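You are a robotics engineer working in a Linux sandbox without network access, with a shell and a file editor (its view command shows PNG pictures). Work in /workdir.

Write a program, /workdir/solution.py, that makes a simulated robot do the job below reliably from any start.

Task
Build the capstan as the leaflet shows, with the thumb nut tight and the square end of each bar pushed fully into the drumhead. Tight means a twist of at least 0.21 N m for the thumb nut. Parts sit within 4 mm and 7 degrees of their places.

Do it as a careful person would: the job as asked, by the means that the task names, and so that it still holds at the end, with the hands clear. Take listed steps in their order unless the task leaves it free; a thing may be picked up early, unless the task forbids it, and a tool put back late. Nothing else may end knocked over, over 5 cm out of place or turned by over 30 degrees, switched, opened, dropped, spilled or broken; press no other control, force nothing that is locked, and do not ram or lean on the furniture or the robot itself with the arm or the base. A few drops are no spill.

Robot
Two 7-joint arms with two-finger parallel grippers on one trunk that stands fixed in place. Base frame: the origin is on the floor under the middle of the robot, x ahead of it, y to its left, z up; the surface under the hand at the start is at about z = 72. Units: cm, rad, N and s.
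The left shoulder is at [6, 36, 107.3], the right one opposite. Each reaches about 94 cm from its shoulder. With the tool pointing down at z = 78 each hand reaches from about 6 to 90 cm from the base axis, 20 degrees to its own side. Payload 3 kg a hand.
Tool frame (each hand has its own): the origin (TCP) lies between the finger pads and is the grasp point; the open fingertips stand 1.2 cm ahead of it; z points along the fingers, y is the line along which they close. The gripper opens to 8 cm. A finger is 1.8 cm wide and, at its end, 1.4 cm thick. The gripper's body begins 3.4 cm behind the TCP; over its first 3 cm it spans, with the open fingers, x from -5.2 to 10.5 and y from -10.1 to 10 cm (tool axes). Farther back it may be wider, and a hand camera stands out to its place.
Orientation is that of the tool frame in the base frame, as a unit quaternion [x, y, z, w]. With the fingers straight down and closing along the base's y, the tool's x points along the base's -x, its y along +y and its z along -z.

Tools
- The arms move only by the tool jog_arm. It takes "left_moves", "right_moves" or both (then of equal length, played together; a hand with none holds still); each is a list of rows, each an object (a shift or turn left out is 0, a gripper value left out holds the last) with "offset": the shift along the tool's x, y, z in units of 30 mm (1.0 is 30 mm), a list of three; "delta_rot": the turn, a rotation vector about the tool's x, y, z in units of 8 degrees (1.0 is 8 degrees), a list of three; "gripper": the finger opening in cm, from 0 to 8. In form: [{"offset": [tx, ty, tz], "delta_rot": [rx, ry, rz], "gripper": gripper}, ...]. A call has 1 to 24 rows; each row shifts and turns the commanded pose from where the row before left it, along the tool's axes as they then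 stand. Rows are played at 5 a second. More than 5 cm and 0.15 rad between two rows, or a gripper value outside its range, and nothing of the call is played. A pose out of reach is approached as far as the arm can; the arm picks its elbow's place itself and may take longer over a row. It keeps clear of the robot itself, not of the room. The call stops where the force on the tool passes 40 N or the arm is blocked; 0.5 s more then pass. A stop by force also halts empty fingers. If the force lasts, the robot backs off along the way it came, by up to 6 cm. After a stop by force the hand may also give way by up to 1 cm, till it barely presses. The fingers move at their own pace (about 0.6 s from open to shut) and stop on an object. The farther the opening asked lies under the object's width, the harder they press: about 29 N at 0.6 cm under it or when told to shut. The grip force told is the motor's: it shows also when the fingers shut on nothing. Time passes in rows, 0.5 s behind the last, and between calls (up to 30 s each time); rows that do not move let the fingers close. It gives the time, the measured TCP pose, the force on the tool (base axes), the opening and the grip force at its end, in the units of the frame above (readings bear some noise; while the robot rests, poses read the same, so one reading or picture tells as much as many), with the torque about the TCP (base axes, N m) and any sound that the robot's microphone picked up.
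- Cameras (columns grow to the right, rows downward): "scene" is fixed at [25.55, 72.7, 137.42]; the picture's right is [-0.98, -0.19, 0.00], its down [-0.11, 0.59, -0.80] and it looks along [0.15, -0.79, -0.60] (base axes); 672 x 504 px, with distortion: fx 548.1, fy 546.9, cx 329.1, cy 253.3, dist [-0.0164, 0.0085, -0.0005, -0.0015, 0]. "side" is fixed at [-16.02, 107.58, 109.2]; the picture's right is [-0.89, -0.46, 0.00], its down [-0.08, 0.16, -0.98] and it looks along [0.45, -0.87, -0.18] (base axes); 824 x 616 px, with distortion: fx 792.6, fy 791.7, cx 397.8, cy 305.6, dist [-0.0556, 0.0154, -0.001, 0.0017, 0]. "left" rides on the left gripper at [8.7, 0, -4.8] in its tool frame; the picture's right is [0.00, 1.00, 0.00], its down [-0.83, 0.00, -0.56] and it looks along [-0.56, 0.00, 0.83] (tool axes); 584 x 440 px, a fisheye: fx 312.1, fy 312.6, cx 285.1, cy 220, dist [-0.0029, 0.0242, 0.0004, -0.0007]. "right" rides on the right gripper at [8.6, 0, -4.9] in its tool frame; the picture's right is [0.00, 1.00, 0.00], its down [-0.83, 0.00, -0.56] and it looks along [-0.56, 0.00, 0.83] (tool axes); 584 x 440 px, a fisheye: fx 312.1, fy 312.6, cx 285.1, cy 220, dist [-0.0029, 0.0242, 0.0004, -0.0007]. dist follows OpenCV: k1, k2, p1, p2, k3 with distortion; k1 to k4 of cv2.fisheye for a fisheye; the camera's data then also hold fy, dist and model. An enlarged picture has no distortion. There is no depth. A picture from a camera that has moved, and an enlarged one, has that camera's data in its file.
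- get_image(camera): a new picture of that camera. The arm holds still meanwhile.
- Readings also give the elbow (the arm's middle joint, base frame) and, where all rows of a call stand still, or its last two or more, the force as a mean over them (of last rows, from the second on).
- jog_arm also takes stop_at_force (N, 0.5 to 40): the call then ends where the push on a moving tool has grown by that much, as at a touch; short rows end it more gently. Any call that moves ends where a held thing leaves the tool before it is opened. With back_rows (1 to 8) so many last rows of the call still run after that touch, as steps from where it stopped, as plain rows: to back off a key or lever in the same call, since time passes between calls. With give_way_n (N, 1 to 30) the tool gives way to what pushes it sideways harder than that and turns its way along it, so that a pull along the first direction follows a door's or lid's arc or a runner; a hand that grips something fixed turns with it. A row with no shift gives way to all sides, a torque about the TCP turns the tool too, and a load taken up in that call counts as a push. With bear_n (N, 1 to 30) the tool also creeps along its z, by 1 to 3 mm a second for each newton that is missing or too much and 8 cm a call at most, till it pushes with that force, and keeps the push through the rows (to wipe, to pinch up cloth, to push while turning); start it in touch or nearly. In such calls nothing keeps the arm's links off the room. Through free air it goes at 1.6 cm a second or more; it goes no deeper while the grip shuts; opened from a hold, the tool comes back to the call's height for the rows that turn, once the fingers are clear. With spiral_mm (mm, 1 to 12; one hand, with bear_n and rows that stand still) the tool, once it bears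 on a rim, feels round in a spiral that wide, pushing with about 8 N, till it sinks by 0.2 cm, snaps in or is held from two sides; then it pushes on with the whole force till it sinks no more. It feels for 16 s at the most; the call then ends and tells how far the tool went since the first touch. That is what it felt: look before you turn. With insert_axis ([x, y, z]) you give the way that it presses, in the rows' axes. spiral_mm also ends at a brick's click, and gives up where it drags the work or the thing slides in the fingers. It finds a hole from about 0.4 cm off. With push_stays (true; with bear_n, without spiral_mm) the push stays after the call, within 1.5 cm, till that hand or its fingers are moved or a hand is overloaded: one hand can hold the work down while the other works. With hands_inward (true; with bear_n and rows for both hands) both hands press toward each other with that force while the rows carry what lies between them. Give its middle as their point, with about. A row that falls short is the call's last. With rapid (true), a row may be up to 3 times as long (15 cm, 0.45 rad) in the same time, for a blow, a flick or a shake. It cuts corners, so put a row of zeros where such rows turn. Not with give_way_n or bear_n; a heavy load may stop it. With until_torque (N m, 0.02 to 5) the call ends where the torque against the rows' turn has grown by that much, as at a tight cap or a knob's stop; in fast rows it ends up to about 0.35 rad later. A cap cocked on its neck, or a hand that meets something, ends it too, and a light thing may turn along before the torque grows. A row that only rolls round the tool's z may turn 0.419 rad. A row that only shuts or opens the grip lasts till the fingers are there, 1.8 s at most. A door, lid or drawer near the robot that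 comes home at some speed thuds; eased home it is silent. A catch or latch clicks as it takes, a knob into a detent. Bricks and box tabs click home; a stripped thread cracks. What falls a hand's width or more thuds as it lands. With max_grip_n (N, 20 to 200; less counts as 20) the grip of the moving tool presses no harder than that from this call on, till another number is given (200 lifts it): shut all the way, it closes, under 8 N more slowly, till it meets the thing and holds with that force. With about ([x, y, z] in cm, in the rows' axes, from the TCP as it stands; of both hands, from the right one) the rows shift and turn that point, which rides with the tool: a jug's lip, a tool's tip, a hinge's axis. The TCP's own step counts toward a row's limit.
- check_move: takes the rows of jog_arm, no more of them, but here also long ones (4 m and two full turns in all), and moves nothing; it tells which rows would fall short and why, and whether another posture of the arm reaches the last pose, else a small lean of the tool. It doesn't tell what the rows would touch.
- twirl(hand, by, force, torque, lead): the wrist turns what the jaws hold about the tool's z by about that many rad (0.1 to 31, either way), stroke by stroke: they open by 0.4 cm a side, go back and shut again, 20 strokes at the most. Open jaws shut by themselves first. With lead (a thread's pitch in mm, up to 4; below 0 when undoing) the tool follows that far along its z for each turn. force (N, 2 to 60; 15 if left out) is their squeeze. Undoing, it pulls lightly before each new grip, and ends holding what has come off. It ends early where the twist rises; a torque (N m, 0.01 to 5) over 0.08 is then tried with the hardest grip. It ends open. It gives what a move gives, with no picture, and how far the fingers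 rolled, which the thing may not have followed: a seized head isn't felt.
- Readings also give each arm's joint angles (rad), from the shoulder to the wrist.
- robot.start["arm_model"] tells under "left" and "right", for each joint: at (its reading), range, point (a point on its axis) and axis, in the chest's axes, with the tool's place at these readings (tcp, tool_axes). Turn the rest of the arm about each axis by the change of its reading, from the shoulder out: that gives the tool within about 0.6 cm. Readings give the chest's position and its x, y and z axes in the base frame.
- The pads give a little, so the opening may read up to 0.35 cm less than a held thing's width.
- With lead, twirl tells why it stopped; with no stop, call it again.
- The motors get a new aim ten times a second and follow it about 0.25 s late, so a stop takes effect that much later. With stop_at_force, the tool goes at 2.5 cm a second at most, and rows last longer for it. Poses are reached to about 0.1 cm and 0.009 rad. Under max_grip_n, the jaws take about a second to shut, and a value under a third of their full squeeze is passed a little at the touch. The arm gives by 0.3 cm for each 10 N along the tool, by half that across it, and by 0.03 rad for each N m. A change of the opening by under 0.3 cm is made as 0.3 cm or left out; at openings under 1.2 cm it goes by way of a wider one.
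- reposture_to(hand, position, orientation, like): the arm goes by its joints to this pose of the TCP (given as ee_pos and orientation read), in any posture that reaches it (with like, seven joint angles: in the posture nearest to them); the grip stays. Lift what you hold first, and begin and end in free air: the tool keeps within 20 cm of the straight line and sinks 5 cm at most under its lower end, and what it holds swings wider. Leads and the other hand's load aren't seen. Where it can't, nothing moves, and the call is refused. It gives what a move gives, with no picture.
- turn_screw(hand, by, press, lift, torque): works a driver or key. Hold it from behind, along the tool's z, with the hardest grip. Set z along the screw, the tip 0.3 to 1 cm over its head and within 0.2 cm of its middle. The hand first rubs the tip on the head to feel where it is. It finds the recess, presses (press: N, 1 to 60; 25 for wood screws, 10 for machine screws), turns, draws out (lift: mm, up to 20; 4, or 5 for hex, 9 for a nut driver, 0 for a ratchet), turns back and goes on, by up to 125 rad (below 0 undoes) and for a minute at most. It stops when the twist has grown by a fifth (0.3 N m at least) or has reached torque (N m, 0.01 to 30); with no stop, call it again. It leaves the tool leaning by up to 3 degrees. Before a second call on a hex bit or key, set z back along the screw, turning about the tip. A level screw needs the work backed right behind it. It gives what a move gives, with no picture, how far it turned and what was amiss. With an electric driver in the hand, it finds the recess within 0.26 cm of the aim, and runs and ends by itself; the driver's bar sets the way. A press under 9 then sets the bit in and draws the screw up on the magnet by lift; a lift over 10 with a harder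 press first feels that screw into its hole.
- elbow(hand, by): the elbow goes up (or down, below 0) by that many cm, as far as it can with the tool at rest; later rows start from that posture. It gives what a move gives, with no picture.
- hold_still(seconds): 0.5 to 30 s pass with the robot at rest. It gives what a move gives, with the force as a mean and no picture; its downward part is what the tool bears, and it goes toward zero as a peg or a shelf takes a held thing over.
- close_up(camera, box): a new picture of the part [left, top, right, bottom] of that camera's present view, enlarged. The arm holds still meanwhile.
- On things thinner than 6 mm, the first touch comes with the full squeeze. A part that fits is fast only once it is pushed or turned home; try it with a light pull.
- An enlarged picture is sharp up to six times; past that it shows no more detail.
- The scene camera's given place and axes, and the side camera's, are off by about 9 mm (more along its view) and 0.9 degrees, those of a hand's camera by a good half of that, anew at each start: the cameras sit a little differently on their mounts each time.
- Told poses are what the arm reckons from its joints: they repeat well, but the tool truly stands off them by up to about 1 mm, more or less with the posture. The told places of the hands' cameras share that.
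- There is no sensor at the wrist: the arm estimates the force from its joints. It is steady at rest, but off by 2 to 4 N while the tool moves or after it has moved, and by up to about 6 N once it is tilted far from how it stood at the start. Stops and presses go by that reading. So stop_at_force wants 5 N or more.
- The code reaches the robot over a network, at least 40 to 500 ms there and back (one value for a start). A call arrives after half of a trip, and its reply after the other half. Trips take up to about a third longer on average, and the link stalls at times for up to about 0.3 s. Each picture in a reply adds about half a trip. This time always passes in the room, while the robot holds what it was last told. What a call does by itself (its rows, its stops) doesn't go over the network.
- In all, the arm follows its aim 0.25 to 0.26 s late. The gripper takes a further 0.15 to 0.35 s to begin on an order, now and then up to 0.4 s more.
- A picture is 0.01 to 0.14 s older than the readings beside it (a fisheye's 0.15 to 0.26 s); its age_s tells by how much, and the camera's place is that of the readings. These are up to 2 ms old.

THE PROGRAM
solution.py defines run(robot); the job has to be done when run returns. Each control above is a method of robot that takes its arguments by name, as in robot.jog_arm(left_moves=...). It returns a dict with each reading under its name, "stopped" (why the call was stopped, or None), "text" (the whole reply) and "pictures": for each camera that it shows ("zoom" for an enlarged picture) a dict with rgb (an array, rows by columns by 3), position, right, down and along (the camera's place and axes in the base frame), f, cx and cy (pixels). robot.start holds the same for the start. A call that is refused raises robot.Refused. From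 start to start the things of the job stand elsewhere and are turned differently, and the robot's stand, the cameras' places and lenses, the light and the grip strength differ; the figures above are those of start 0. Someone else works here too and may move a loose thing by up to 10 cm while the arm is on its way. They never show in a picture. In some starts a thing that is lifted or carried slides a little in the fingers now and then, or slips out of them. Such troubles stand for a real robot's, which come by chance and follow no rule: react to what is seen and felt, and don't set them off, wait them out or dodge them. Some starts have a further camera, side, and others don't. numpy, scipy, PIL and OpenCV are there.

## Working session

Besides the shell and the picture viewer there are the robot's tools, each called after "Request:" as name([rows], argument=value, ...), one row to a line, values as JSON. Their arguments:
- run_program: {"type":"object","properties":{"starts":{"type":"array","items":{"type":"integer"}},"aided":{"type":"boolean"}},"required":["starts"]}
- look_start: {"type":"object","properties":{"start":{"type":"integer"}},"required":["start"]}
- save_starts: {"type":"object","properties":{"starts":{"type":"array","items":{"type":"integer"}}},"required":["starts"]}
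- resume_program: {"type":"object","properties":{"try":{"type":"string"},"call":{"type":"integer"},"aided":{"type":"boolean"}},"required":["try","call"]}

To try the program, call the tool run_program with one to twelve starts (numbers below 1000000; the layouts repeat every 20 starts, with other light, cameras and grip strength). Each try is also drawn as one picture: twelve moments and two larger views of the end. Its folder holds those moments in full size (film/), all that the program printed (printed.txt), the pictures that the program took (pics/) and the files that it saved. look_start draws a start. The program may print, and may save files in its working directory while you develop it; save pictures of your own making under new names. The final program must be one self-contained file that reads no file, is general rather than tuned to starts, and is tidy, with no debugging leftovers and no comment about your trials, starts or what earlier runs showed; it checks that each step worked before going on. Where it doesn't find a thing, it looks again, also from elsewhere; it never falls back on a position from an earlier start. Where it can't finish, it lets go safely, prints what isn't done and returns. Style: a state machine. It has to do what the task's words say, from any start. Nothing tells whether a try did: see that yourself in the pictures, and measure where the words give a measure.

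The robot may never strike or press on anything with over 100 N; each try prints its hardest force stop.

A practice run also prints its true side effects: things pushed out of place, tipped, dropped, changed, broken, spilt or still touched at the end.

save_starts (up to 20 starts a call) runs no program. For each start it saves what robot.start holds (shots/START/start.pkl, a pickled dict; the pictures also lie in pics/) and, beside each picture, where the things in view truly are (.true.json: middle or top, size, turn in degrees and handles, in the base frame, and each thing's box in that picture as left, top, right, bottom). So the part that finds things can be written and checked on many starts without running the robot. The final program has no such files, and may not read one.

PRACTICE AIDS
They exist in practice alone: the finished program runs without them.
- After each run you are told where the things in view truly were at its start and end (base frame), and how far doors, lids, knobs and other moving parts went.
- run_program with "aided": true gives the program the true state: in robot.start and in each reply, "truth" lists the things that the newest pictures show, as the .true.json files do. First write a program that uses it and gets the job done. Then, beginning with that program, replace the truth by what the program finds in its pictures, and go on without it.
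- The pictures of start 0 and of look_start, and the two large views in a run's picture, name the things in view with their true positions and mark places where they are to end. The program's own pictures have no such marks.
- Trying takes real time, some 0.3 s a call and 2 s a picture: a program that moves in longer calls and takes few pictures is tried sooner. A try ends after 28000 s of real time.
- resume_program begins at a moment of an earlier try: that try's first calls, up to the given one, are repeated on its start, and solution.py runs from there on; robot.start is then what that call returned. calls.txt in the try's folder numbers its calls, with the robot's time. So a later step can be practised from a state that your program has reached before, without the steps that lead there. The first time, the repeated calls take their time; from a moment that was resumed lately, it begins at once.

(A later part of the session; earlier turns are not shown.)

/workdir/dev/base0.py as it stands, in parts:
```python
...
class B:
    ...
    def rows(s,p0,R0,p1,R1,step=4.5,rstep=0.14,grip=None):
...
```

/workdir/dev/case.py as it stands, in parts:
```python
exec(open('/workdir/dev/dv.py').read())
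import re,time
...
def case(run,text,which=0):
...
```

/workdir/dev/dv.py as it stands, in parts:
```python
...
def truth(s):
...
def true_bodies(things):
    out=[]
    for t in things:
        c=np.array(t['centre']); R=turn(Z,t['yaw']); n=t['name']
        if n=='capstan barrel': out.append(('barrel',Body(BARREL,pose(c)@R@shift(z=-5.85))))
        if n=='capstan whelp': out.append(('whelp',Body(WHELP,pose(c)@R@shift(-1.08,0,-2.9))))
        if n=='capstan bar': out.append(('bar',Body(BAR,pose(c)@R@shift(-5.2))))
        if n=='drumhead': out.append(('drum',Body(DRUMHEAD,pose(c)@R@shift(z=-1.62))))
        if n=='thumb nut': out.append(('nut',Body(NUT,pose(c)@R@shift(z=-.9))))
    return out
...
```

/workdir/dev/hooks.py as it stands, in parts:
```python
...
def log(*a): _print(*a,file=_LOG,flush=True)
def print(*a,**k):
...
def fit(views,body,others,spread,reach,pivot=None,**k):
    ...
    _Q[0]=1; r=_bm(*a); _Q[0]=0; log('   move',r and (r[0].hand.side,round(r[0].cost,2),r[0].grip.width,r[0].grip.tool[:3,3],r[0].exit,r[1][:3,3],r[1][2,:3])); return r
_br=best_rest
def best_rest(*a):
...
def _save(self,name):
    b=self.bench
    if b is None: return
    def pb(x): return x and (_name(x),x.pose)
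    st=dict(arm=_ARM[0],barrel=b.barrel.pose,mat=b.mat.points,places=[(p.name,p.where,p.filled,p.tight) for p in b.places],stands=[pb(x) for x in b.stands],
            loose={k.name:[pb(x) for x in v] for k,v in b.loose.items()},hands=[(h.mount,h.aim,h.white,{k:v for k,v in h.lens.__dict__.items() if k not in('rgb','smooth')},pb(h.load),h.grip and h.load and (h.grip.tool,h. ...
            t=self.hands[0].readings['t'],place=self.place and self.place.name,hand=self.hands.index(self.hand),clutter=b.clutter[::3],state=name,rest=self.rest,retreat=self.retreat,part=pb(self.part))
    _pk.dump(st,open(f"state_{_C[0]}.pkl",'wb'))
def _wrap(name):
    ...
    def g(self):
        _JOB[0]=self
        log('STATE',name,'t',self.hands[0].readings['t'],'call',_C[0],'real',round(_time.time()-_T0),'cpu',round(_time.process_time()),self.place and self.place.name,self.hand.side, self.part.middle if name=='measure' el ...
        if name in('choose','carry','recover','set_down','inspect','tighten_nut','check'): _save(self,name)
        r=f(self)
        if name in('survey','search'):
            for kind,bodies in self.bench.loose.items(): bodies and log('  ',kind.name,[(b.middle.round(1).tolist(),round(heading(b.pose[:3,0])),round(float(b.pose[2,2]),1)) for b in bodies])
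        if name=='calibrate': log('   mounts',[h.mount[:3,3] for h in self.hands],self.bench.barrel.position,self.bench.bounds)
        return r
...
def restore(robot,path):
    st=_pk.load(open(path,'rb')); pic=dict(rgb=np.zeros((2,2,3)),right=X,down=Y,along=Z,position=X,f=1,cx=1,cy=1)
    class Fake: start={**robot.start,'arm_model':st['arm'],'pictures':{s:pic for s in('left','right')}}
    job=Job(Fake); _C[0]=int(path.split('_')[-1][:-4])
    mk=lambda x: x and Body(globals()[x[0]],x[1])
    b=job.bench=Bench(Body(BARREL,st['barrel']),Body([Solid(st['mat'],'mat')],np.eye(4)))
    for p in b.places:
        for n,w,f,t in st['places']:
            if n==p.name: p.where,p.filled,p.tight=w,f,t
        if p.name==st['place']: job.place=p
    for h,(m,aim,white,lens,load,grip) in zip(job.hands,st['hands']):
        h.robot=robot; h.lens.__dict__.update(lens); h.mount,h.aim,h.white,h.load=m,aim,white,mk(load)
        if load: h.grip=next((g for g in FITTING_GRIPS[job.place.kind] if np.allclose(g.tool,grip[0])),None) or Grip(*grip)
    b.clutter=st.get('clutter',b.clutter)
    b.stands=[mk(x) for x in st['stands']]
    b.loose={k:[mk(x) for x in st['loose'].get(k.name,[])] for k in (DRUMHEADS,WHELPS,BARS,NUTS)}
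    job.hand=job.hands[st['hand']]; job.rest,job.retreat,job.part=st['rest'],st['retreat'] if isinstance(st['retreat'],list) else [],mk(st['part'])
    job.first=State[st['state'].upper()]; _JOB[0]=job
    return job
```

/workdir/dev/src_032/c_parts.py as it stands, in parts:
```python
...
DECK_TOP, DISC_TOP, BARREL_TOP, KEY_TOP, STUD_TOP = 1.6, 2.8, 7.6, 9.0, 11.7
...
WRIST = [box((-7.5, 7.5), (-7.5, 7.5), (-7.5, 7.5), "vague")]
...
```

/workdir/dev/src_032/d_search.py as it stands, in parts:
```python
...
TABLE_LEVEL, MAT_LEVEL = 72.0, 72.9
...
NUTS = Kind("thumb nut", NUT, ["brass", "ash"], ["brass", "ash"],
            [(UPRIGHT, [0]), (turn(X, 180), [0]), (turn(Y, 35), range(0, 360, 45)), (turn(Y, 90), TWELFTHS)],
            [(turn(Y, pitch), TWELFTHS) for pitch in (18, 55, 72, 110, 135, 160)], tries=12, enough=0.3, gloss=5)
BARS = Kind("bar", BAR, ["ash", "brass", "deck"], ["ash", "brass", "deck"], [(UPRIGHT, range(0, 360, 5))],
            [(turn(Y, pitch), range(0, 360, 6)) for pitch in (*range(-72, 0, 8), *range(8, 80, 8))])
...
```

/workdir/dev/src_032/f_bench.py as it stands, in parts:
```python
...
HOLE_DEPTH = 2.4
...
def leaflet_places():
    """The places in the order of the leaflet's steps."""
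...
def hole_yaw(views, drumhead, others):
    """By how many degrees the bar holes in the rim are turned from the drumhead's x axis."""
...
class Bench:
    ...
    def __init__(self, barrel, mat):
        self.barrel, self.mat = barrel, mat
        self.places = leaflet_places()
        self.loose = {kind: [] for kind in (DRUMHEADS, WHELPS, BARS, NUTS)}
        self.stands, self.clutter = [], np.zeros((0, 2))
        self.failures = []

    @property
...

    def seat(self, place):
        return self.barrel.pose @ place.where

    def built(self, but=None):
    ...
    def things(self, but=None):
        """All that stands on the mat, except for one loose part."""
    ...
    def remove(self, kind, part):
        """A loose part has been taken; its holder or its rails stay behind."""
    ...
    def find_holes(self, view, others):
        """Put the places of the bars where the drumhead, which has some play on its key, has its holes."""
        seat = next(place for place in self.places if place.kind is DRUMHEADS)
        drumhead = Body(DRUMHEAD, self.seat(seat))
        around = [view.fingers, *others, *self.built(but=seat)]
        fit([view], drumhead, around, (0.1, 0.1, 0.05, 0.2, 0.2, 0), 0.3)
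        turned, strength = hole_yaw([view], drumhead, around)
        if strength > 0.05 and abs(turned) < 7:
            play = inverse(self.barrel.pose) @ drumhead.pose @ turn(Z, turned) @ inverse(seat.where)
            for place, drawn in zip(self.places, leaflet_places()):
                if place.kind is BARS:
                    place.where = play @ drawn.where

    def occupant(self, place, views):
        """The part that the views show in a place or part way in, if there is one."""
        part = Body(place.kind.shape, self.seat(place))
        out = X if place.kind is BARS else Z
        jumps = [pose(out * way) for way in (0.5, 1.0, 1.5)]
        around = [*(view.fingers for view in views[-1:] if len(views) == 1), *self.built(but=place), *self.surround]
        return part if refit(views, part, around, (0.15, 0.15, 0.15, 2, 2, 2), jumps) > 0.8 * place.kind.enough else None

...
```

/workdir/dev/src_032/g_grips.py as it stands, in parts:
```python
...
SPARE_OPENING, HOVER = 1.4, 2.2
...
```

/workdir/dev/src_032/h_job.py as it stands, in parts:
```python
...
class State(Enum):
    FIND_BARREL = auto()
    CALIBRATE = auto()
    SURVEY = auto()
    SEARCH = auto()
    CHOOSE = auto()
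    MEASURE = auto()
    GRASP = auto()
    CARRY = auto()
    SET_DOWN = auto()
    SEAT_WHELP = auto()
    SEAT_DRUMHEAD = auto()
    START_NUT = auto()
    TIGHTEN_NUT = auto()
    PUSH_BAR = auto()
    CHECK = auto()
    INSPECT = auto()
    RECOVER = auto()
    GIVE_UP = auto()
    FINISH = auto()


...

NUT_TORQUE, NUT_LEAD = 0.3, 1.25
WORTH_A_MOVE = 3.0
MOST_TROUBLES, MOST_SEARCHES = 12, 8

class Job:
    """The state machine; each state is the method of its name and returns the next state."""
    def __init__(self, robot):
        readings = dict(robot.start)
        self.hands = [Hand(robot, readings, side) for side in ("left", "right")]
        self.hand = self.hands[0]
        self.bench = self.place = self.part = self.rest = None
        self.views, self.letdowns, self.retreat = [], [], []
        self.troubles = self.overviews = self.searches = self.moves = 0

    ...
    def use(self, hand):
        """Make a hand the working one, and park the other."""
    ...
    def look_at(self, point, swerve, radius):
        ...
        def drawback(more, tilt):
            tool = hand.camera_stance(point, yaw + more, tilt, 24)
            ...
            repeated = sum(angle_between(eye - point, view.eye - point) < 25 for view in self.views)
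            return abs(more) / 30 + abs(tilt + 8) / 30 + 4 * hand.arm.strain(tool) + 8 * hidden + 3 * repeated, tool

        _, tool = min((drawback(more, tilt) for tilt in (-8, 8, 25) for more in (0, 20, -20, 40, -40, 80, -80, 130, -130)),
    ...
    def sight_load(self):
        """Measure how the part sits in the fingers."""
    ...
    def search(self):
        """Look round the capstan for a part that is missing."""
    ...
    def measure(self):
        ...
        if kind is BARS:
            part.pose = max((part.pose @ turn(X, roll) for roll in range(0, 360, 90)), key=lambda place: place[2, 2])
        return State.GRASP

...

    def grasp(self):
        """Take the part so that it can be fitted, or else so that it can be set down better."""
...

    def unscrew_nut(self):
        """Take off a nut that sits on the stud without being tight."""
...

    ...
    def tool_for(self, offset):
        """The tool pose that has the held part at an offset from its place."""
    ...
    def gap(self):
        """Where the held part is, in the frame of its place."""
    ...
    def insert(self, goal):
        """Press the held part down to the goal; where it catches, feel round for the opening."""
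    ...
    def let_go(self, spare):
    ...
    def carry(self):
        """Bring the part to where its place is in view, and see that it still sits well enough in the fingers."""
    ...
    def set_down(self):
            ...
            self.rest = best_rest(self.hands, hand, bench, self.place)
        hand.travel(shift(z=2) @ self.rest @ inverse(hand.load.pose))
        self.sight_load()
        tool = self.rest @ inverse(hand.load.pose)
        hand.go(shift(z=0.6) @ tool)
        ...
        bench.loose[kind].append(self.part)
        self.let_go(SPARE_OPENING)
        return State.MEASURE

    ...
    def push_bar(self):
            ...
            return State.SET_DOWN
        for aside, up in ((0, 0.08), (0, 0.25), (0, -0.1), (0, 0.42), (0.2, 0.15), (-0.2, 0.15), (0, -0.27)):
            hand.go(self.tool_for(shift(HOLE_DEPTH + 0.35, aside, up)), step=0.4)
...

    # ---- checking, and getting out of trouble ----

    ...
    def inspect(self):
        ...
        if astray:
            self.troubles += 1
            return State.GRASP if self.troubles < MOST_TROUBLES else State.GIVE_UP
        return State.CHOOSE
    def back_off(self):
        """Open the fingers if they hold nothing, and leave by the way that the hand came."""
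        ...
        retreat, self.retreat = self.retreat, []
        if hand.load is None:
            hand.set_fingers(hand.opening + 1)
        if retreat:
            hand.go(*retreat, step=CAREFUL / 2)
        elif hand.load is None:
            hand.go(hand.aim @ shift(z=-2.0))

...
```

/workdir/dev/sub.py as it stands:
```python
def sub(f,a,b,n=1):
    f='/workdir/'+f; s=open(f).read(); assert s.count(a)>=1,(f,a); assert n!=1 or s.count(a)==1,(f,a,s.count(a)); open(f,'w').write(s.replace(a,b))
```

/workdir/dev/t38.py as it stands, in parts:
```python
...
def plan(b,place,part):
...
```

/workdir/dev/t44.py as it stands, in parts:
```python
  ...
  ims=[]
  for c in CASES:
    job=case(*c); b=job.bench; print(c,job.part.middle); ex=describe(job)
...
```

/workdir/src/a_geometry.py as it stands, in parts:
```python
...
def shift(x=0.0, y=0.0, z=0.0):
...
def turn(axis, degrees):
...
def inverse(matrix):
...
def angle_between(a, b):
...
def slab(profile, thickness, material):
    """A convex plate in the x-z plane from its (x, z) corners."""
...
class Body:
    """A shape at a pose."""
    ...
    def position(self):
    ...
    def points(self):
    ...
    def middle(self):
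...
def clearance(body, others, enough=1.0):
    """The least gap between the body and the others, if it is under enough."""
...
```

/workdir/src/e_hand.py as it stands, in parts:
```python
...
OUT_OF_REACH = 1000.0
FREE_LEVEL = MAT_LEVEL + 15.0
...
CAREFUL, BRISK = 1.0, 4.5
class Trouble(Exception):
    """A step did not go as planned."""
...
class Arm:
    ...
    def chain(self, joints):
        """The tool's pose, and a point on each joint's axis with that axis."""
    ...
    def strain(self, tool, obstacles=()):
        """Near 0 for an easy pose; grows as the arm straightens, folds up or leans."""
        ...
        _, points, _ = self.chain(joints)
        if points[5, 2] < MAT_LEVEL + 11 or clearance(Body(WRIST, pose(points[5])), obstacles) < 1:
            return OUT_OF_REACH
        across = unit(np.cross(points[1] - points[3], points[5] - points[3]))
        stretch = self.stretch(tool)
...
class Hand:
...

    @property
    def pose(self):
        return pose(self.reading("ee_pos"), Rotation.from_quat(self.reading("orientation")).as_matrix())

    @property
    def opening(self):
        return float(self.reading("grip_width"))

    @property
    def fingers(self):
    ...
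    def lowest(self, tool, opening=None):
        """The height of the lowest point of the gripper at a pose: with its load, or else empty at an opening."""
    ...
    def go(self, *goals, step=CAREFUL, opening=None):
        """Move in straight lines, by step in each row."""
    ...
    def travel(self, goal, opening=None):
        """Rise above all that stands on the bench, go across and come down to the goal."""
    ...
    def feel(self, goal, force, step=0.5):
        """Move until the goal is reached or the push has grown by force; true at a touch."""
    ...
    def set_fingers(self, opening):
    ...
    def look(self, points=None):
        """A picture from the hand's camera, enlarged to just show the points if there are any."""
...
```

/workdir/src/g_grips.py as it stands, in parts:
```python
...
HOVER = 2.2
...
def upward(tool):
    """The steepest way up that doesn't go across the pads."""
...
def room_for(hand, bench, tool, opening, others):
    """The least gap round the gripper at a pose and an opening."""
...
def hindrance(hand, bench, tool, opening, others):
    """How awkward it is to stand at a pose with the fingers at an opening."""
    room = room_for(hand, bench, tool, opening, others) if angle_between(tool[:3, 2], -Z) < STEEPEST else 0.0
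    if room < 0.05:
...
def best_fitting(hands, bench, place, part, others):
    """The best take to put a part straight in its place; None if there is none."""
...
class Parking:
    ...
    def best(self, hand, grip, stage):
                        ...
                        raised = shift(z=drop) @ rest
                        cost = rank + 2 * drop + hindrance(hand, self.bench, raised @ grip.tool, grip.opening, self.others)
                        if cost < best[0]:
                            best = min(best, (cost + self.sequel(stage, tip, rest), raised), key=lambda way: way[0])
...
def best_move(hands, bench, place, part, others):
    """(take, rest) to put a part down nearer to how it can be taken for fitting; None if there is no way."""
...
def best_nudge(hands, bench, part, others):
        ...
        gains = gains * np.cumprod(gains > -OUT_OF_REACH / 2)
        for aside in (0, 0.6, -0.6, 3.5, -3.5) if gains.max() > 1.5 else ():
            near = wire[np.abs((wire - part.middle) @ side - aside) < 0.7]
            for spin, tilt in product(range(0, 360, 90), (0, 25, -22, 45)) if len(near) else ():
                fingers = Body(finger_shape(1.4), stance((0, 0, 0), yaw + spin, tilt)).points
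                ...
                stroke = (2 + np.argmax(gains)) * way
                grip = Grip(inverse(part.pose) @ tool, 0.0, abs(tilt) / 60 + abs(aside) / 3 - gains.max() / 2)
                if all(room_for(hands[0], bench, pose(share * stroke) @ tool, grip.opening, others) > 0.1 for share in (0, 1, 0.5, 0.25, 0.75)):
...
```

```bash
cd /workdir; cat > dev/t45.py <<'EOF'
exec(open('/workdir/dev/case.py').read().split("if __name__")[0])
job=Job(R); rows=[]
for f in sorted(glob.glob('/workdir/runs/03[12]*/log.txt')):
    for l in open(f):
        m=re.search(r'#\d+ (\w) (\w+).* p\[(.*?)\] a\[(.*?)\].* j\[(.*?)\] ?(.*)',l)
        if m:
            h=job.hands[m[1]=='r']; j=np.radians([float(x) for x in m[5].split()]); T,P,_=h.arm.chain(j)
            rows.append((np.hypot(*P[5,:2]),P[5].round(),P[3].round(),m[1],m[3],m[4],m[6][:30],f[-16:-8]))
rows.sort(key=lambda r:r[0]); seen=set()
for r in rows:
    k=(round(r[0]),r[-1])
    if k not in seen and len(seen)<14: seen.add(k); print(round(r[0],1),*r[1:])
EOF
python3 dev/t45.py; grep -ah "refused" runs/03[12]*/log.txt | sed 's/.*refused/refused/' | sort | uniq -c
```

```text
19.1 [ 17.   8. 111.] [  7.  32. 140.] l 21.78  0.75 89.93 20.1 -0.1 -7.9  _start44
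20.7 [ 19.   9. 110.] [  8.  31. 140.] l 23.32  0.77 89.2  20.4 -0.1 -7.9  _start24
21.1 [ 21.  -2. 110.] [ 10. -27. 138.] r 25.22  5.34 89.15 -18.3  -0.1  -7.9  _start20
21.6 [ 21.   2. 109.] [ 11. -23. 137.] r 25.81 11.61 89.19 11.  -0.1 -8.2  _start27
22.3 [ 21.   8. 110.] [  8.  31. 139.] l 25.34  0.88 89.23 23.5 -0.1 -8.   _start20
24.2 [ 21.  12. 110.] [  7.  34. 140.] l 26.23  5.48 89.21 28.  -0.1 -8.1  _start41
24.7 [ 21.  12. 109.] [  8.  33. 140.] l 26.1   5.55 87.75 27.9  0.  -8.   _start41
24.7 [ 22.  12. 112.] [  6.  34. 140.] l 28.42  3.32 92.28 -60.1   9.8  -5.5  _start24
24.7 [ 22. -12. 108.] [  9. -32. 140.] r 28.08 -2.49 89.23 56.7 -0.1 -8.2  _start20
24.7 [ 22.  11. 112.] [  6.  34. 140.] l 28.12  3.05 92.28 -59.3   9.6  -5.5  _start44
25.0 [ 23.  10. 110.] [ 12. -19. 134.] r 27.7  18.25 89.21 -13.1   0.1  -8.1  _start40
25.5 [ 25.   1. 109.] [ 13. -24. 137.] r 30.75 10.8  89.19 62. -0. -8.  _start40
25.5 [ 25.  -4. 109.] [ 13.  22. 136.] l  30.46 -12.51  89.21 -8.1 -0.  -7.8  _start24
26.0 [ 24.  11. 113.] [  8.  34. 140.] l 27.29  5.79 91.38 -55.   -0.1   8.1  _start44
     12 refused: it found no way there; nothing moved
```

View /workdir/start0/pics/000_side.png

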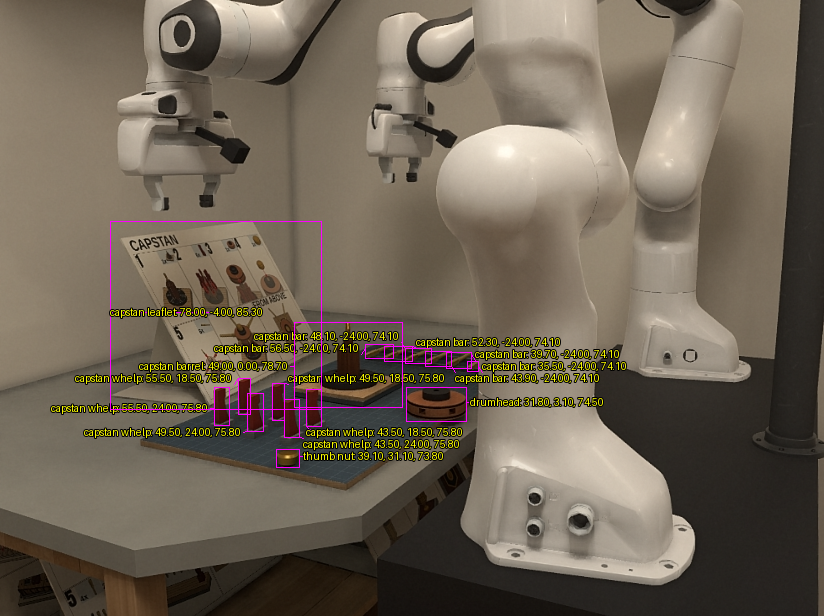

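```bash
cd /workdir; python3 - <<'EOF'
exec(open('/workdir/dev/dv.py').read())
for s in range(20):
    t=truth(s); b=[x for x in t if x['name']=='capstan barrel'][0]; l=[x for x in t if 'leaflet' in x['name']]
    print(s,b['centre'],b['yaw'],[(np.subtract(x['centre'],b['centre']).round(1).tolist(),x['size'],x['yaw']) for x in l],set(x['name'] for x in t)-{'capstan barrel','capstan whelp','capstan bar','drumhead','thumb nut','capstan leaflet'})
EOF
```

```text
0 [49.0, 0.0, 78.7] -90.0 [([29.0, -4.0, 6.6], [42.0, 19.3, 26.5], -81.0)] set()
1 [59.0, 5.0, 78.7] -90.0 [([27.5, -1.9, 6.6], [42.0, 19.3, 26.5], -87.0)] set()
2 [64.0, 0.0, 78.7] -90.0 [] {'capstan board'}
3 [54.0, 5.0, 78.7] -90.0 [] {'capstan board'}
4 [49.0, 0.0, 78.7] -90.0 [([26.6, -8.2, 6.6], [42.0, 19.3, 26.5], -90.0)] set()
5 [59.0, 10.0, 78.7] -90.0 [] {'capstan board'}
6 [64.0, 5.0, 78.7] -90.0 [] {'capstan board'}
7 [59.0, 5.0, 78.7] -90.0 [] {'capstan board'}
8 [49.0, 5.0, 78.7] -90.0 [([28.1, -4.1, 6.6], [42.0, 19.3, 26.5], -96.0)] set()
9 [59.0, -10.0, 78.7] -90.0 [([26.4, -7.6, 6.6], [42.0, 19.3, 26.5], -90.0)] set()
10 [54.0, 0.0, 78.7] -90.0 [([29.2, 10.9, 6.6], [42.0, 19.3, 26.5], -99.0)] set()
11 [49.0, -5.0, 78.7] -90.0 [([29.1, -7.3, 6.6], [42.0, 19.3, 26.5], -101.0)] set()
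12 [59.0, 0.0, 78.7] -90.0 [] {'capstan board'}
13 [69.0, 5.0, 78.7] -90.0 [] {'capstan board'}
14 [64.0, 0.0, 78.7] -90.0 [] {'capstan board'}
15 [64.0, -5.0, 78.7] -90.0 [] {'capstan board'}
16 [54.0, 5.0, 78.7] -90.0 [] {'capstan board'}
17 [54.0, 5.0, 78.7] -90.0 [] {'capstan board'}
18 [54.0, 0.0, 78.7] -90.0 [] {'capstan board'}
19 [69.0, 0.0, 78.7] -90.0 [] {'capstan board'}
```

```bash
cd /workdir; cat > /tmp/e2.py <<'EOF'
exec(open('/workdir/dev/sub.py').read())
G='src/g_grips.py'; H='src/h_job.py'; F='src/f_bench.py'; E='src/e_hand.py'
sub(F,"""    def seat(self, place):
""","""    @property
    def easel(self):
        \"\"\"The room behind the mat that is left to the leaflet on its easel.\"\"\"
        (_, y0), (x1, y1) = self.bounds
        return Body([slab([(2.5, 0), (19, 27), (28, 27), (28, 0)], y1 - y0, "vague")], shift(x1, (y0 + y1) / 2, TABLE_LEVEL))

    def seat(self, place):
""")
sub(G,"""    room = room_for(hand, bench, tool, opening, others) if angle""","""    others = [*others, bench.easel]
    room = room_for(hand, bench, tool, opening, others) if angle""")
sub(G,"""                        cost = rank + 2 * drop + hindrance(hand, self.bench, raised @ grip.tool, grip.opening, self.others)
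""","""                        cost = rank + 2 * drop + (angle_between((rest @ grip.tool)[:3, 2], -Z) / 75) ** 2
                        cost += hindrance(hand, self.bench, raised @ grip.tool, grip.opening, self.others)
""")
sub(E,"""        if points[5, 2] < MAT_LEVEL + 11 or clearance(Body(WRIST, pose(points[5])), obstacles) < 1:
            return OUT_OF_REACH
""","""        wrist = points[5]
        by_a_base = wrist[2] < self.shoulder[2] and np.hypot(*(np.abs(wrist) - np.abs(self.shoulder))[:2]) < 24
        if by_a_base or wrist[0] < 14 or wrist[2] < MAT_LEVEL + 11 or clearance(Body(WRIST, pose(wrist)), obstacles) < 1:
            return OUT_OF_REACH
""")
sub(E,"points[1] - points[3], points[5] - points[3]","points[1] - points[3], wrist - points[3]")
sub(H,"""    MEASURE = auto()
    GRASP = auto()
""","""    MEASURE = auto()
    PLAN = auto()
    NUDGE = auto()
    GRASP = auto()
""")
sub(H,"self.bench = self.place = self.part = self.rest = None","self.bench = self.place = self.part = self.take = self.rest = None")
sub(H,"""            return abs(more) / 30 + abs(tilt + 8) / 30 + 4 * hand.arm.strain(tool) + 8 * hidden + 3 * repeated, tool
""","""            strain = hand.arm.strain(tool) if hand.room(tool, 8, [self.bench.easel]) > 0.9 else OUT_OF_REACH
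            return abs(more) / 30 + abs(tilt + 8) / 30 + 4 * strain + 8 * hidden + 3 * repeated, tool
""")
s=open('/workdir/'+H).read()
a=s.index("    def grasp(self):"); b=s.index("    def unscrew_nut")
s=s[:a]+'''    def plan(self):
        """Take the part so that it can be fitted, or else so that it can be set down better, or else push it clear."""
        bench, part = self.bench, self.part
        others = bench.things(but=part)
        take, self.rest = best_fitting(self.hands, bench, self.place, part, others), None
        if take is None or take.cost > WORTH_A_MOVE + 2 * self.moves:
            take, self.rest = best_move(self.hands, bench, self.place, part, others) or (take, None)
        self.take = take or best_nudge(self.hands, bench, part, others)
        if self.take is None or self.moves > MOST_MOVES:
            self.letdowns.append(part.middle)
            raise Trouble(f"the {self.place.kind.name} cannot be taken as it lies")
        self.use(self.take.hand)
        return State.GRASP if take else State.NUDGE

    def reach_in(self):
        """Come over the part, measure it once more from there and feel down to it.

        The tool's pose counts as a failure until the caller strikes it off.
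        """
        hand, bench, part, kind = self.hand, self.bench, self.part, self.place.kind
        grip, way_out = self.take.grip, self.take.exit
        tool = part.pose @ grip.tool
        bench.failures.append(tool)
        lift = pose(HOVER * upward(tool))
        entry = pose(way_out if way_out.any() else 1.3 * Z) @ lift @ tool
        hand.travel(entry, opening=grip.opening + (0 if way_out.any() else 2.1))
        self.retreat = [entry]
        if way_out.any():
            hand.go(lift @ tool)
        view = hand.look(part.points)
        around = [view.fingers, *bench.things(but=part), *bench.surround]
        fit([view, *self.views], part, around, (0.2, 0.2, 0.2, 2, 2, 2), 0.4)
        if fit([view], part, around, (0.08, 0.08, 0.03, 0.1, 0.1, 0.1), 0.2) < 0.7 * kind.enough and grip.width:
            raise Trouble(f"the {kind.name} is no longer where it was")
        tool = part.pose @ grip.tool
        self.retreat = [lift @ tool, entry]
        hand.go(lift @ tool, opening=grip.opening if grip.width else 0)
        if hand.feel(tool, 10):
            if np.linalg.norm((hand.pose - tool)[:3, 3]) > 0.35:
                raise Trouble("the fingers met something")
            hand.go(pose(0.08 * upward(tool)) @ hand.aim)

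    def nudge(self):
        """Push the part along the mat with the shut fingers."""
        hand, stroke = self.hand, self.take.stroke
        self.moves += 1
        self.reach_in()
        start = hand.aim
        self.retreat.insert(0, start)
        hand.feel(pose(stroke) @ start, 9)
        pushed = (hand.pose - start)[:3, 3] * (1, 1, 0)
        if np.linalg.norm(pushed) > 1.5:
            self.bench.failures.pop()
        self.part.pose = pose(0.9 * pushed) @ self.part.pose
        self.back_off()
        return State.MEASURE

    def grasp(self):
        """Shut the fingers on the part and lift it out."""
        hand, bench, part, kind, grip = self.hand, self.bench, self.part, self.place.kind, self.take.grip
        self.reach_in()
        load, lift = Body(kind.shape, inverse(hand.pose) @ part.pose), pose(HOVER * upward(hand.aim))
        hand.set_fingers(0)
        if abs(hand.opening - grip.width) > 0.3:
            raise Trouble(f"the fingers missed the {kind.name}")
        if kind is NUTS and clearance(part, [bench.barrel]) < 0 and part.position[2] > MAT_LEVEL + KEY_TOP:
            self.unscrew_nut()
        hand.load, hand.grip = load, grip
        del self.retreat[0]
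        bench.failures.pop()
        bench.remove(kind, part)
        if kind is BARS and clearance(part, bench.built()) < -0.2:
            hand.go(part.pose @ shift(HOLE_DEPTH + 0.5) @ grip.tool, step=0.4)
        hand.go(lift @ hand.aim, pose(self.take.exit) @ lift @ hand.aim)
        self.retreat = []
        return State.CARRY if self.rest is None else State.SET_DOWN

'''+s[b:]
open('/workdir/'+H,'w').write(s)
sub(H,"""key=lambda place: place[2, 2])
        return State.GRASP""","""key=lambda place: place[2, 2])
        return State.PLAN""")
sub(H,"return State.GRASP if self.troubles < MOST_TROUBLES else State.GIVE_UP","return State.PLAN if self.troubles < MOST_TROUBLES else State.GIVE_UP")
sub(H,"MOST_TROUBLES, MOST_SEARCHES = 12, 8","MOST_TROUBLES, MOST_SEARCHES, MOST_MOVES = 12, 8, 16")
sub(H,"""        hand.travel(shift(z=2) @ self.rest @ inverse(hand.load.pose))
        self.sight_load()
""","""        bench.failures.append(self.rest @ inverse(hand.load.pose))
        hand.travel(shift(z=2) @ bench.failures[-1])
        bench.failures.pop()
        self.sight_load()
""")
sub(H,"self.let_go(SPARE_OPENING)","self.let_go(1.4)")
sub(H,"""        if hand.load is None:
            hand.set_fingers(hand.opening + 1)
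        if retreat:
            hand.go(*retreat, step=CAREFUL / 2)
        elif hand.load is None:
""","""        if hand.load is None and hand.opening > 0.3:
            hand.set_fingers(hand.opening + 1)
        if retreat:
            hand.go(*retreat, step=CAREFUL / 2)
        elif hand.load is None and hand.lowest(hand.aim) < FREE_LEVEL - 2:
""")
# holes
s=open('/workdir/'+F).read()
a=s.index("        turned, strength = hole_yaw([view], drumhead, around)"); b=s.index("    def occupant")
s=s[:a]+'''        turned, strength = hole_yaw([view], drumhead, around)
        if abs(turned) < 5:
            self.hole_sightings.append((turned, strength**3))
        yaws, worths = np.transpose(self.hole_sightings)
        off_centre = carry(inverse(self.seat(seat)), drumhead.position)
        play = shift(*off_centre) @ turn(Z, np.average(yaws, weights=worths))
        for place, drawn in zip(self.places, leaflet_places()):
            if place.kind is BARS:
                place.where = play @ drawn.where

'''+s[b:]
open('/workdir/'+F,'w').write(s)
sub(F,"        self.failures = []\n","        self.failures, self.hole_sightings = [], [(0.0, 0.1**3)]\n")
s=open('/workdir/'+H).read()
a=s.index("        for aside, up in ((0, 0.08)"); b=s.index("    # ---- checking")
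s=s[:a]+'''        for aside, up in HOLE_TRIES:
            hand.go(self.tool_for(shift(HOLE_DEPTH + 0.35, aside, up)), step=0.4)
            self.slide_in(6)
            for force in (9, 12):
                if 0.15 < self.gap()[0] < HOLE_DEPTH - 0.35:
                    self.slide_in(force)
            if self.gap()[0] < 0.45:
                self.let_go(1.0)
                return State.CHECK
        raise Trouble("the bar does not go in")

    def slide_in(self, force):
        """Push the bar toward the bottom of its hole for as long as that force gets it further."""
        hand, before = self.hand, np.inf
        while 0.1 < self.gap()[0] < before - 0.1:
            before = self.gap()[0]
            hand.feel(pose(-(before + 0.4) * self.bench.seat(self.place)[:3, 0]) @ hand.aim, force, 0.14)

'''+s[b:]
open('/workdir/'+H,'w').write(s)
sub(H,"NUT_TORQUE, NUT_LEAD =","""# Where a bar is offered to its hole, beside and above the hole's measured middle.
HOLE_TRIES = ((0, 0.06), (0, -0.1), (0, 0.24), (0, 0.42), (0, -0.27), (0.2, 0.06), (-0.2, 0.06), (0.2, 0.24), (-0.2, -0.1))

NUT_TORQUE, NUT_LEAD =""")
# hooks
K='dev/hooks.py'
sub(K,"_br=best_rest","""_bn=best_nudge
def best_nudge(*a):
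    r=_bn(*a); log('   nudge',r and (r.hand.side,round(r.cost,2),r.stroke,r.exit)); return r
_br=best_rest""")
sub(K,"if name in('choose','carry',","if name in('choose','measure','carry',")
sub(K,"rest=self.rest,","rest=self.rest,holes=b.hole_sightings,")
sub(K,"    b.clutter=st.get('clutter',b.clutter)\n","    b.clutter=st.get('clutter',b.clutter); b.hole_sightings=st.get('holes',b.hole_sightings)\n")
sub(K,"    job.first=State","""    if job.part is not None and job.place: job.part=next((x for x in b.loose[job.place.kind] if np.allclose(x.pose,job.part.pose)),job.part)
    job.first=State""")
EOF
python3 /tmp/e2.py; python3 dev/t44.py; for s in 41 43 44 46; do grep -a "^STATE choose\|^!!" runs/032_start$s/log.txt | grep -a -B1 "cannot be" | head -5 | cut -c1-100; done
```

```text
('032_start41', 'cannot be', 0) [68.079 -2.682 73.298]
  nudge right 997.50 (-60, 45) [0. 0. 0.] [ 3.5 -6.   0. ] 4.6s
  move right 1.82 w0.72 [7.5  0.   0.75] (-5, 10) [0. 0. 0.] -> [51.3 -5.4 73.6] up [0. 0. 1.] (-180, 10) 5.3s
  fit right 0.61 0.1s
('032_start41', 'cannot be', 1) [60.247 -7.883 73.298]
  nudge right -1.99 (90, 0) [0. 0. 0.] [-0. -5.  0.] 9.7s
  fit left 1.95 0.2s
('032_start43', 'whelp cannot', 0) [46.293  4.286 73.825]
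  nudge left -1.17 (0, 22) [0. 0. 0.] [-0. -9.  0.] 3.5s
  move left 1.17 w5.8 [0.31 0.52 2.9 ] (4, 4) [0. 0. 0.] -> [36.5 11.4 73.8] up [0. 1. 0.] (-150, 46) 3.5s
  move left 0.92 w1.67 [0.84 1.08 5.3 ] (-240, 10) [0. 0. 0.] -> [39.5 -7.5 72.9] up [0. 0. 1.] (-150, 80) 3.8s
  fit left 0.34 0.1s
('032_start43', 'drumhead cannot', 0) [59.922 -4.497 74.748]
  move right 1.05 w7.45 [0.   3.25 0.58] (89, 20) [0. 0. 0.] -> [39.1 -4.1 77.3] up [-0.  1.  0.] (-210, 76) 25.7s
  move left 1.57 w4.2 [-0.    0.6   3.55] (-210, 35) [0. 0. 0.] -> [40.5 26.  72.9] up [0. 0. 1.] (-120, 55) 8.9s
  fit left 0.21 1.2s
('032_start44', 'cannot be', 0) [ 39.769 -12.483  74.551]
  move right 1.06 w7.45 [1.65 2.86 0.6 ] (-241, 20) [0. 0. 0.] -> [33.9 16.1 77.3] up [0.87 0.5  0.  ] (-180, 73) 29.6s
  move left 1.24 w4.2 [0.52 0.3  3.55] (-180, 20) [0. 0. 0.] -> [35.5  4.1 72.9] up [0. 0. 1.] (-150, 70) 7.0s
  fit left 0.22 1.2s
('032_start46', 'cannot be', 0) [58.595 15.014 73.803]
  move left 0.68 w0.8 [0.35 0.   2.85] (-178, 0) [0. 0. 0.] -> [46.2 -6.5 75.2] up [-0.99 -0.   -0.11] (2, 0) 5.4s
  move right 0.98 w0.8 [0.1  0.   5.02] (-178, 20) [0. 0. 0.] -> [48.4  2.5 72.9] up [0. 0. 1.] (-240, 76) 1.9s
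  fit right 0.47 0.1s
STATE choose t 907.8 call 455 real 918 cpu 96 bar 2 left 
!! GRASP: the bar cannot be taken as it lies
--
STATE choose t 1132.8 call 596 real 1127 cpu 118 bar 6 right 
!! GRASP: the bar cannot be taken as it lies
STATE choose t 179.6 call 113 real 180 cpu 29 whelp 3 left 
!! GRASP: the whelp cannot be taken as it lies
--
STATE choose t 827.2 call 487 real 763 cpu 126 drumhead left 
!! GRASP: the drumhead cannot be taken as it lies
STATE choose t 622.3 call 308 real 559 cpu 72 drumhead left 
!! GRASP: the drumhead cannot be taken as it lies
STATE choose t 663.4 call 325 real 591 cpu 83 drumhead left 
!! GRASP: the drumhead cannot be taken as it lies
STATE choose t 702.7 call 342 real 619 cpu 93 drumhead left 
STATE choose t 324.6 call 193 real 350 cpu 44 whelp 2 left 
!! GRASP: the whelp cannot be taken as it lies
STATE choose t 358.7 call 211 real 377 cpu 52 whelp 2 left 
!! GRASP: the whelp cannot be taken as it lies
STATE choose t 392.3 call 229 real 403 cpu 60 whelp 2 left 
```

```bash
cd /workdir; cat > /tmp/e3.py <<'EOF'
exec(open('/workdir/dev/sub.py').read())
G='src/g_grips.py'
sub(G,"for aside in (0, 0.6, -0.6, 3.5, -3.5) if","for aside in (0, 0.6, -0.6, 2.5, -2.5, 4.6, -4.6) if")
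sub(G,"abs(tilt) / 60 + abs(aside) / 3 - gains.max() / 2)","abs(tilt) / 60 + abs(aside) / 3 + 20 / gains.max())")
sub(G,"(0, 25, -22, 45)) if len(near)","(0, 25, -25, 45)) if len(near)")
EOF
python3 /tmp/e3.py; sed -i 's/^  for c in CASES:/  for c in [CASES[int(i)] for i in sys.argv[1:]] or CASES:/' dev/t44.py; python3 dev/t44.py 0 1 2
cat > dev/res.py <<'EOF'

def run(robot):
    import glob
    here=np.array(robot.start['left_ee_pos']+robot.start['right_ee_pos']) if isinstance(robot.start['left_ee_pos'],list) else np.r_[robot.start['left_ee_pos'],robot.start['right_ee_pos']]
    run_,call,until=open('/workdir/dev/resume.txt').read().split('\n')[0].split(None,2)
    for line in open('/workdir/dev/resume.txt').read().strip().split('\n'):
        r,c,u=line.split(None,2); st=_pk.load(open(f'/workdir/runs/{r}/state_{c}.pkl','rb'))
        if np.abs(np.r_[st['hands'][0][1][:3,3],st['hands'][1][1][:3,3]]-here).max()<0.7 and abs(st['t']-robot.start['t'])<60: run_,call,until=r,c,u
    job=restore(robot,f'/workdir/runs/{run_}/state_{call}.pkl'); log('RESUME',run_,call,until)
    choose=job.choose
    def choose2():
        if sum(p.filled for p in job.bench.places)>=int(until): return State.FINISH
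        return choose()
    job.choose=choose2
    job.run(job.first)
EOF
cat > dev/resume.txt <<'EOF'
032_start44 308 7
032_start43 487 7
032_start43 113 2
032_start46 193 6
032_start41 596 14
EOF
dev/build.sh dev/hooks.py dev/res.py; python3 - <<'EOF'
import pickle
for l in open('/workdir/dev/resume.txt'):
    r,c,u=l.split(); st=pickle.load(open(f'/workdir/runs/{r}/state_{c}.pkl','rb')); print(r,c,st['state'],sum(p[2] for p in st['places']))
EOF
sed -n '305,311p' runs/032_start44/calls.txt | cut -c1-150
```

```text
('032_start41', 'cannot be', 0) [68.079 -2.682 73.298]
  NONE 5.7s
('032_start41', 'cannot be', 1) [60.247 -7.883 73.298]
  nudge right 5.02 (90, 0) [0. 0. 0.] [-0. -5.  0.] 10.9s
  fit left 1.95 0.2s
('032_start43', 'whelp cannot', 0) [46.293  4.286 73.825]
  nudge left 5.60 (0, 25) [0. 0. 0.] [-0. -9.  0.] 3.7s
  move left 1.17 w5.8 [0.31 0.52 2.9 ] (4, 4) [0. 0. 0.] -> [36.5 11.4 73.8] up [0. 1. 0.] (-150, 46) 2.8s
  move left 0.92 w1.67 [0.84 1.08 5.3 ] (-240, 10) [0. 0. 0.] -> [39.5 -7.5 72.9] up [0. 0. 1.] (-150, 80) 3.7s
  fit left 0.34 0.1s
2211 solution.py
032_start44 308 choose 6
032_start43 487 choose 6
032_start43 113 choose 1
032_start46 193 choose 5
032_start41 596 choose 12
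305 617.2 s reposture_to
306 617.6 s close_up
307 622.3 s reposture_to
308 622.6 s close_up
309 627.3 s reposture_to
310 629.8 s reposture_to
311 630.2 s close_up
```

Request:
resume_program(try="032_start44", call=308)

```text
start 44: the program ran to its end; ended at 1657 s after 308 calls; force stops 0; side effects: none; picture: runs/033_start44/film.png
truly, at the start (base frame, cm): capstan whelp middle [55.5, 18.5, 75.8], turned -90.0 degrees; capstan whelp middle [55.5, 24.0, 75.8], turned -90.0 degrees; capstan whelp middle [49.5, 18.5, 75.8], turned -90.0 degrees; capstan whelp middle [49.5, 24.0, 75.8], turned -90.0 degrees; capstan whelp middle [43.5, 18.5, 75.8], turned -90.0 degrees; capstan whelp middle [43.5, 24.0, 75.8], turned -90.0 degrees; drumhead middle [28.9, 3.1, 74.5], turned -72.0 degrees; capstan bar middle [56.5, -24.0, 74.1], turned -90.0 degrees; capstan bar middle [52.3, -24.0, 74.1], turned -90.0 degrees; capstan bar middle [48.1, -24.0, 74.1], turned -90.0 degrees; capstan bar middle [43.9, -24.0, 74.1], turned -90.0 degrees; capstan bar middle [39.7, -24.0, 74.1], turned -90.0 degrees; capstan bar middle [35.5, -24.0, 74.1], turned -90.0 degrees; thumb nut middle [42.4, 10.5, 73.8], turned 167.0 degrees; capstan barrel middle [49.0, 0.0, 78.7], turned -90.0 degrees; capstan board middle [46.0, 0.0, 72.9], turned -90.0 degrees
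truly, at the end (base frame, cm): capstan whelp middle [57.8, 4.4, 74.0], turned -5.0 degrees; capstan whelp middle [50.7, -1.6, 77.4], turned 30.0 degrees; capstan whelp middle [48.1, -5.9, 77.4], turned -90.0 degrees; capstan whelp middle [45.6, -4.5, 77.4], turned -150.0 degrees; capstan whelp middle [45.6, -1.6, 77.4], turned 150.0 degrees; capstan whelp middle [48.1, -0.1, 77.4], turned 90.0 degrees; drumhead middle [36.7, -21.8, 74.5], turned 22.0 degrees; capstan bar middle [55.8, -26.9, 74.1], turned -90.0 degrees; capstan bar middle [51.8, -27.8, 74.1], turned -98.0 degrees; capstan bar middle [47.2, -30.3, 74.1], turned -63.0 degrees; capstan bar middle [41.1, -28.2, 73.8], turned -39.0 degrees; capstan bar middle [35.1, -27.2, 73.8], turned -48.0 degrees; capstan bar middle [32.7, -27.5, 73.8], turned -60.0 degrees; thumb nut middle [41.6, 7.6, 73.8], turned 167.0 degrees
t695 GRASP: the fingers missed the drumhead
t784 GRASP: the fingers missed the drumhead
t864 GRASP: the fingers missed the drumhead
t955 GRASP: the fingers missed the drumhead
t1045 GRASP: the fingers missed the drumhead
t1139 GRASP: the fingers missed the drumhead
t1227 GRASP: the fingers missed the drumhead
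t1316 GRASP: the fingers missed the drumhead
t1405 GRASP: the fingers missed the drumhead
t1487 GRASP: the fingers missed the drumhead
t1567 GRASP: the fingers missed the drumhead
t1650 GRASP: the fingers missed the drumhead
t1657 Not done: drumhead, thumb nut, bar 1, bar 2, bar 3, bar 4, bar 5, bar 6
```

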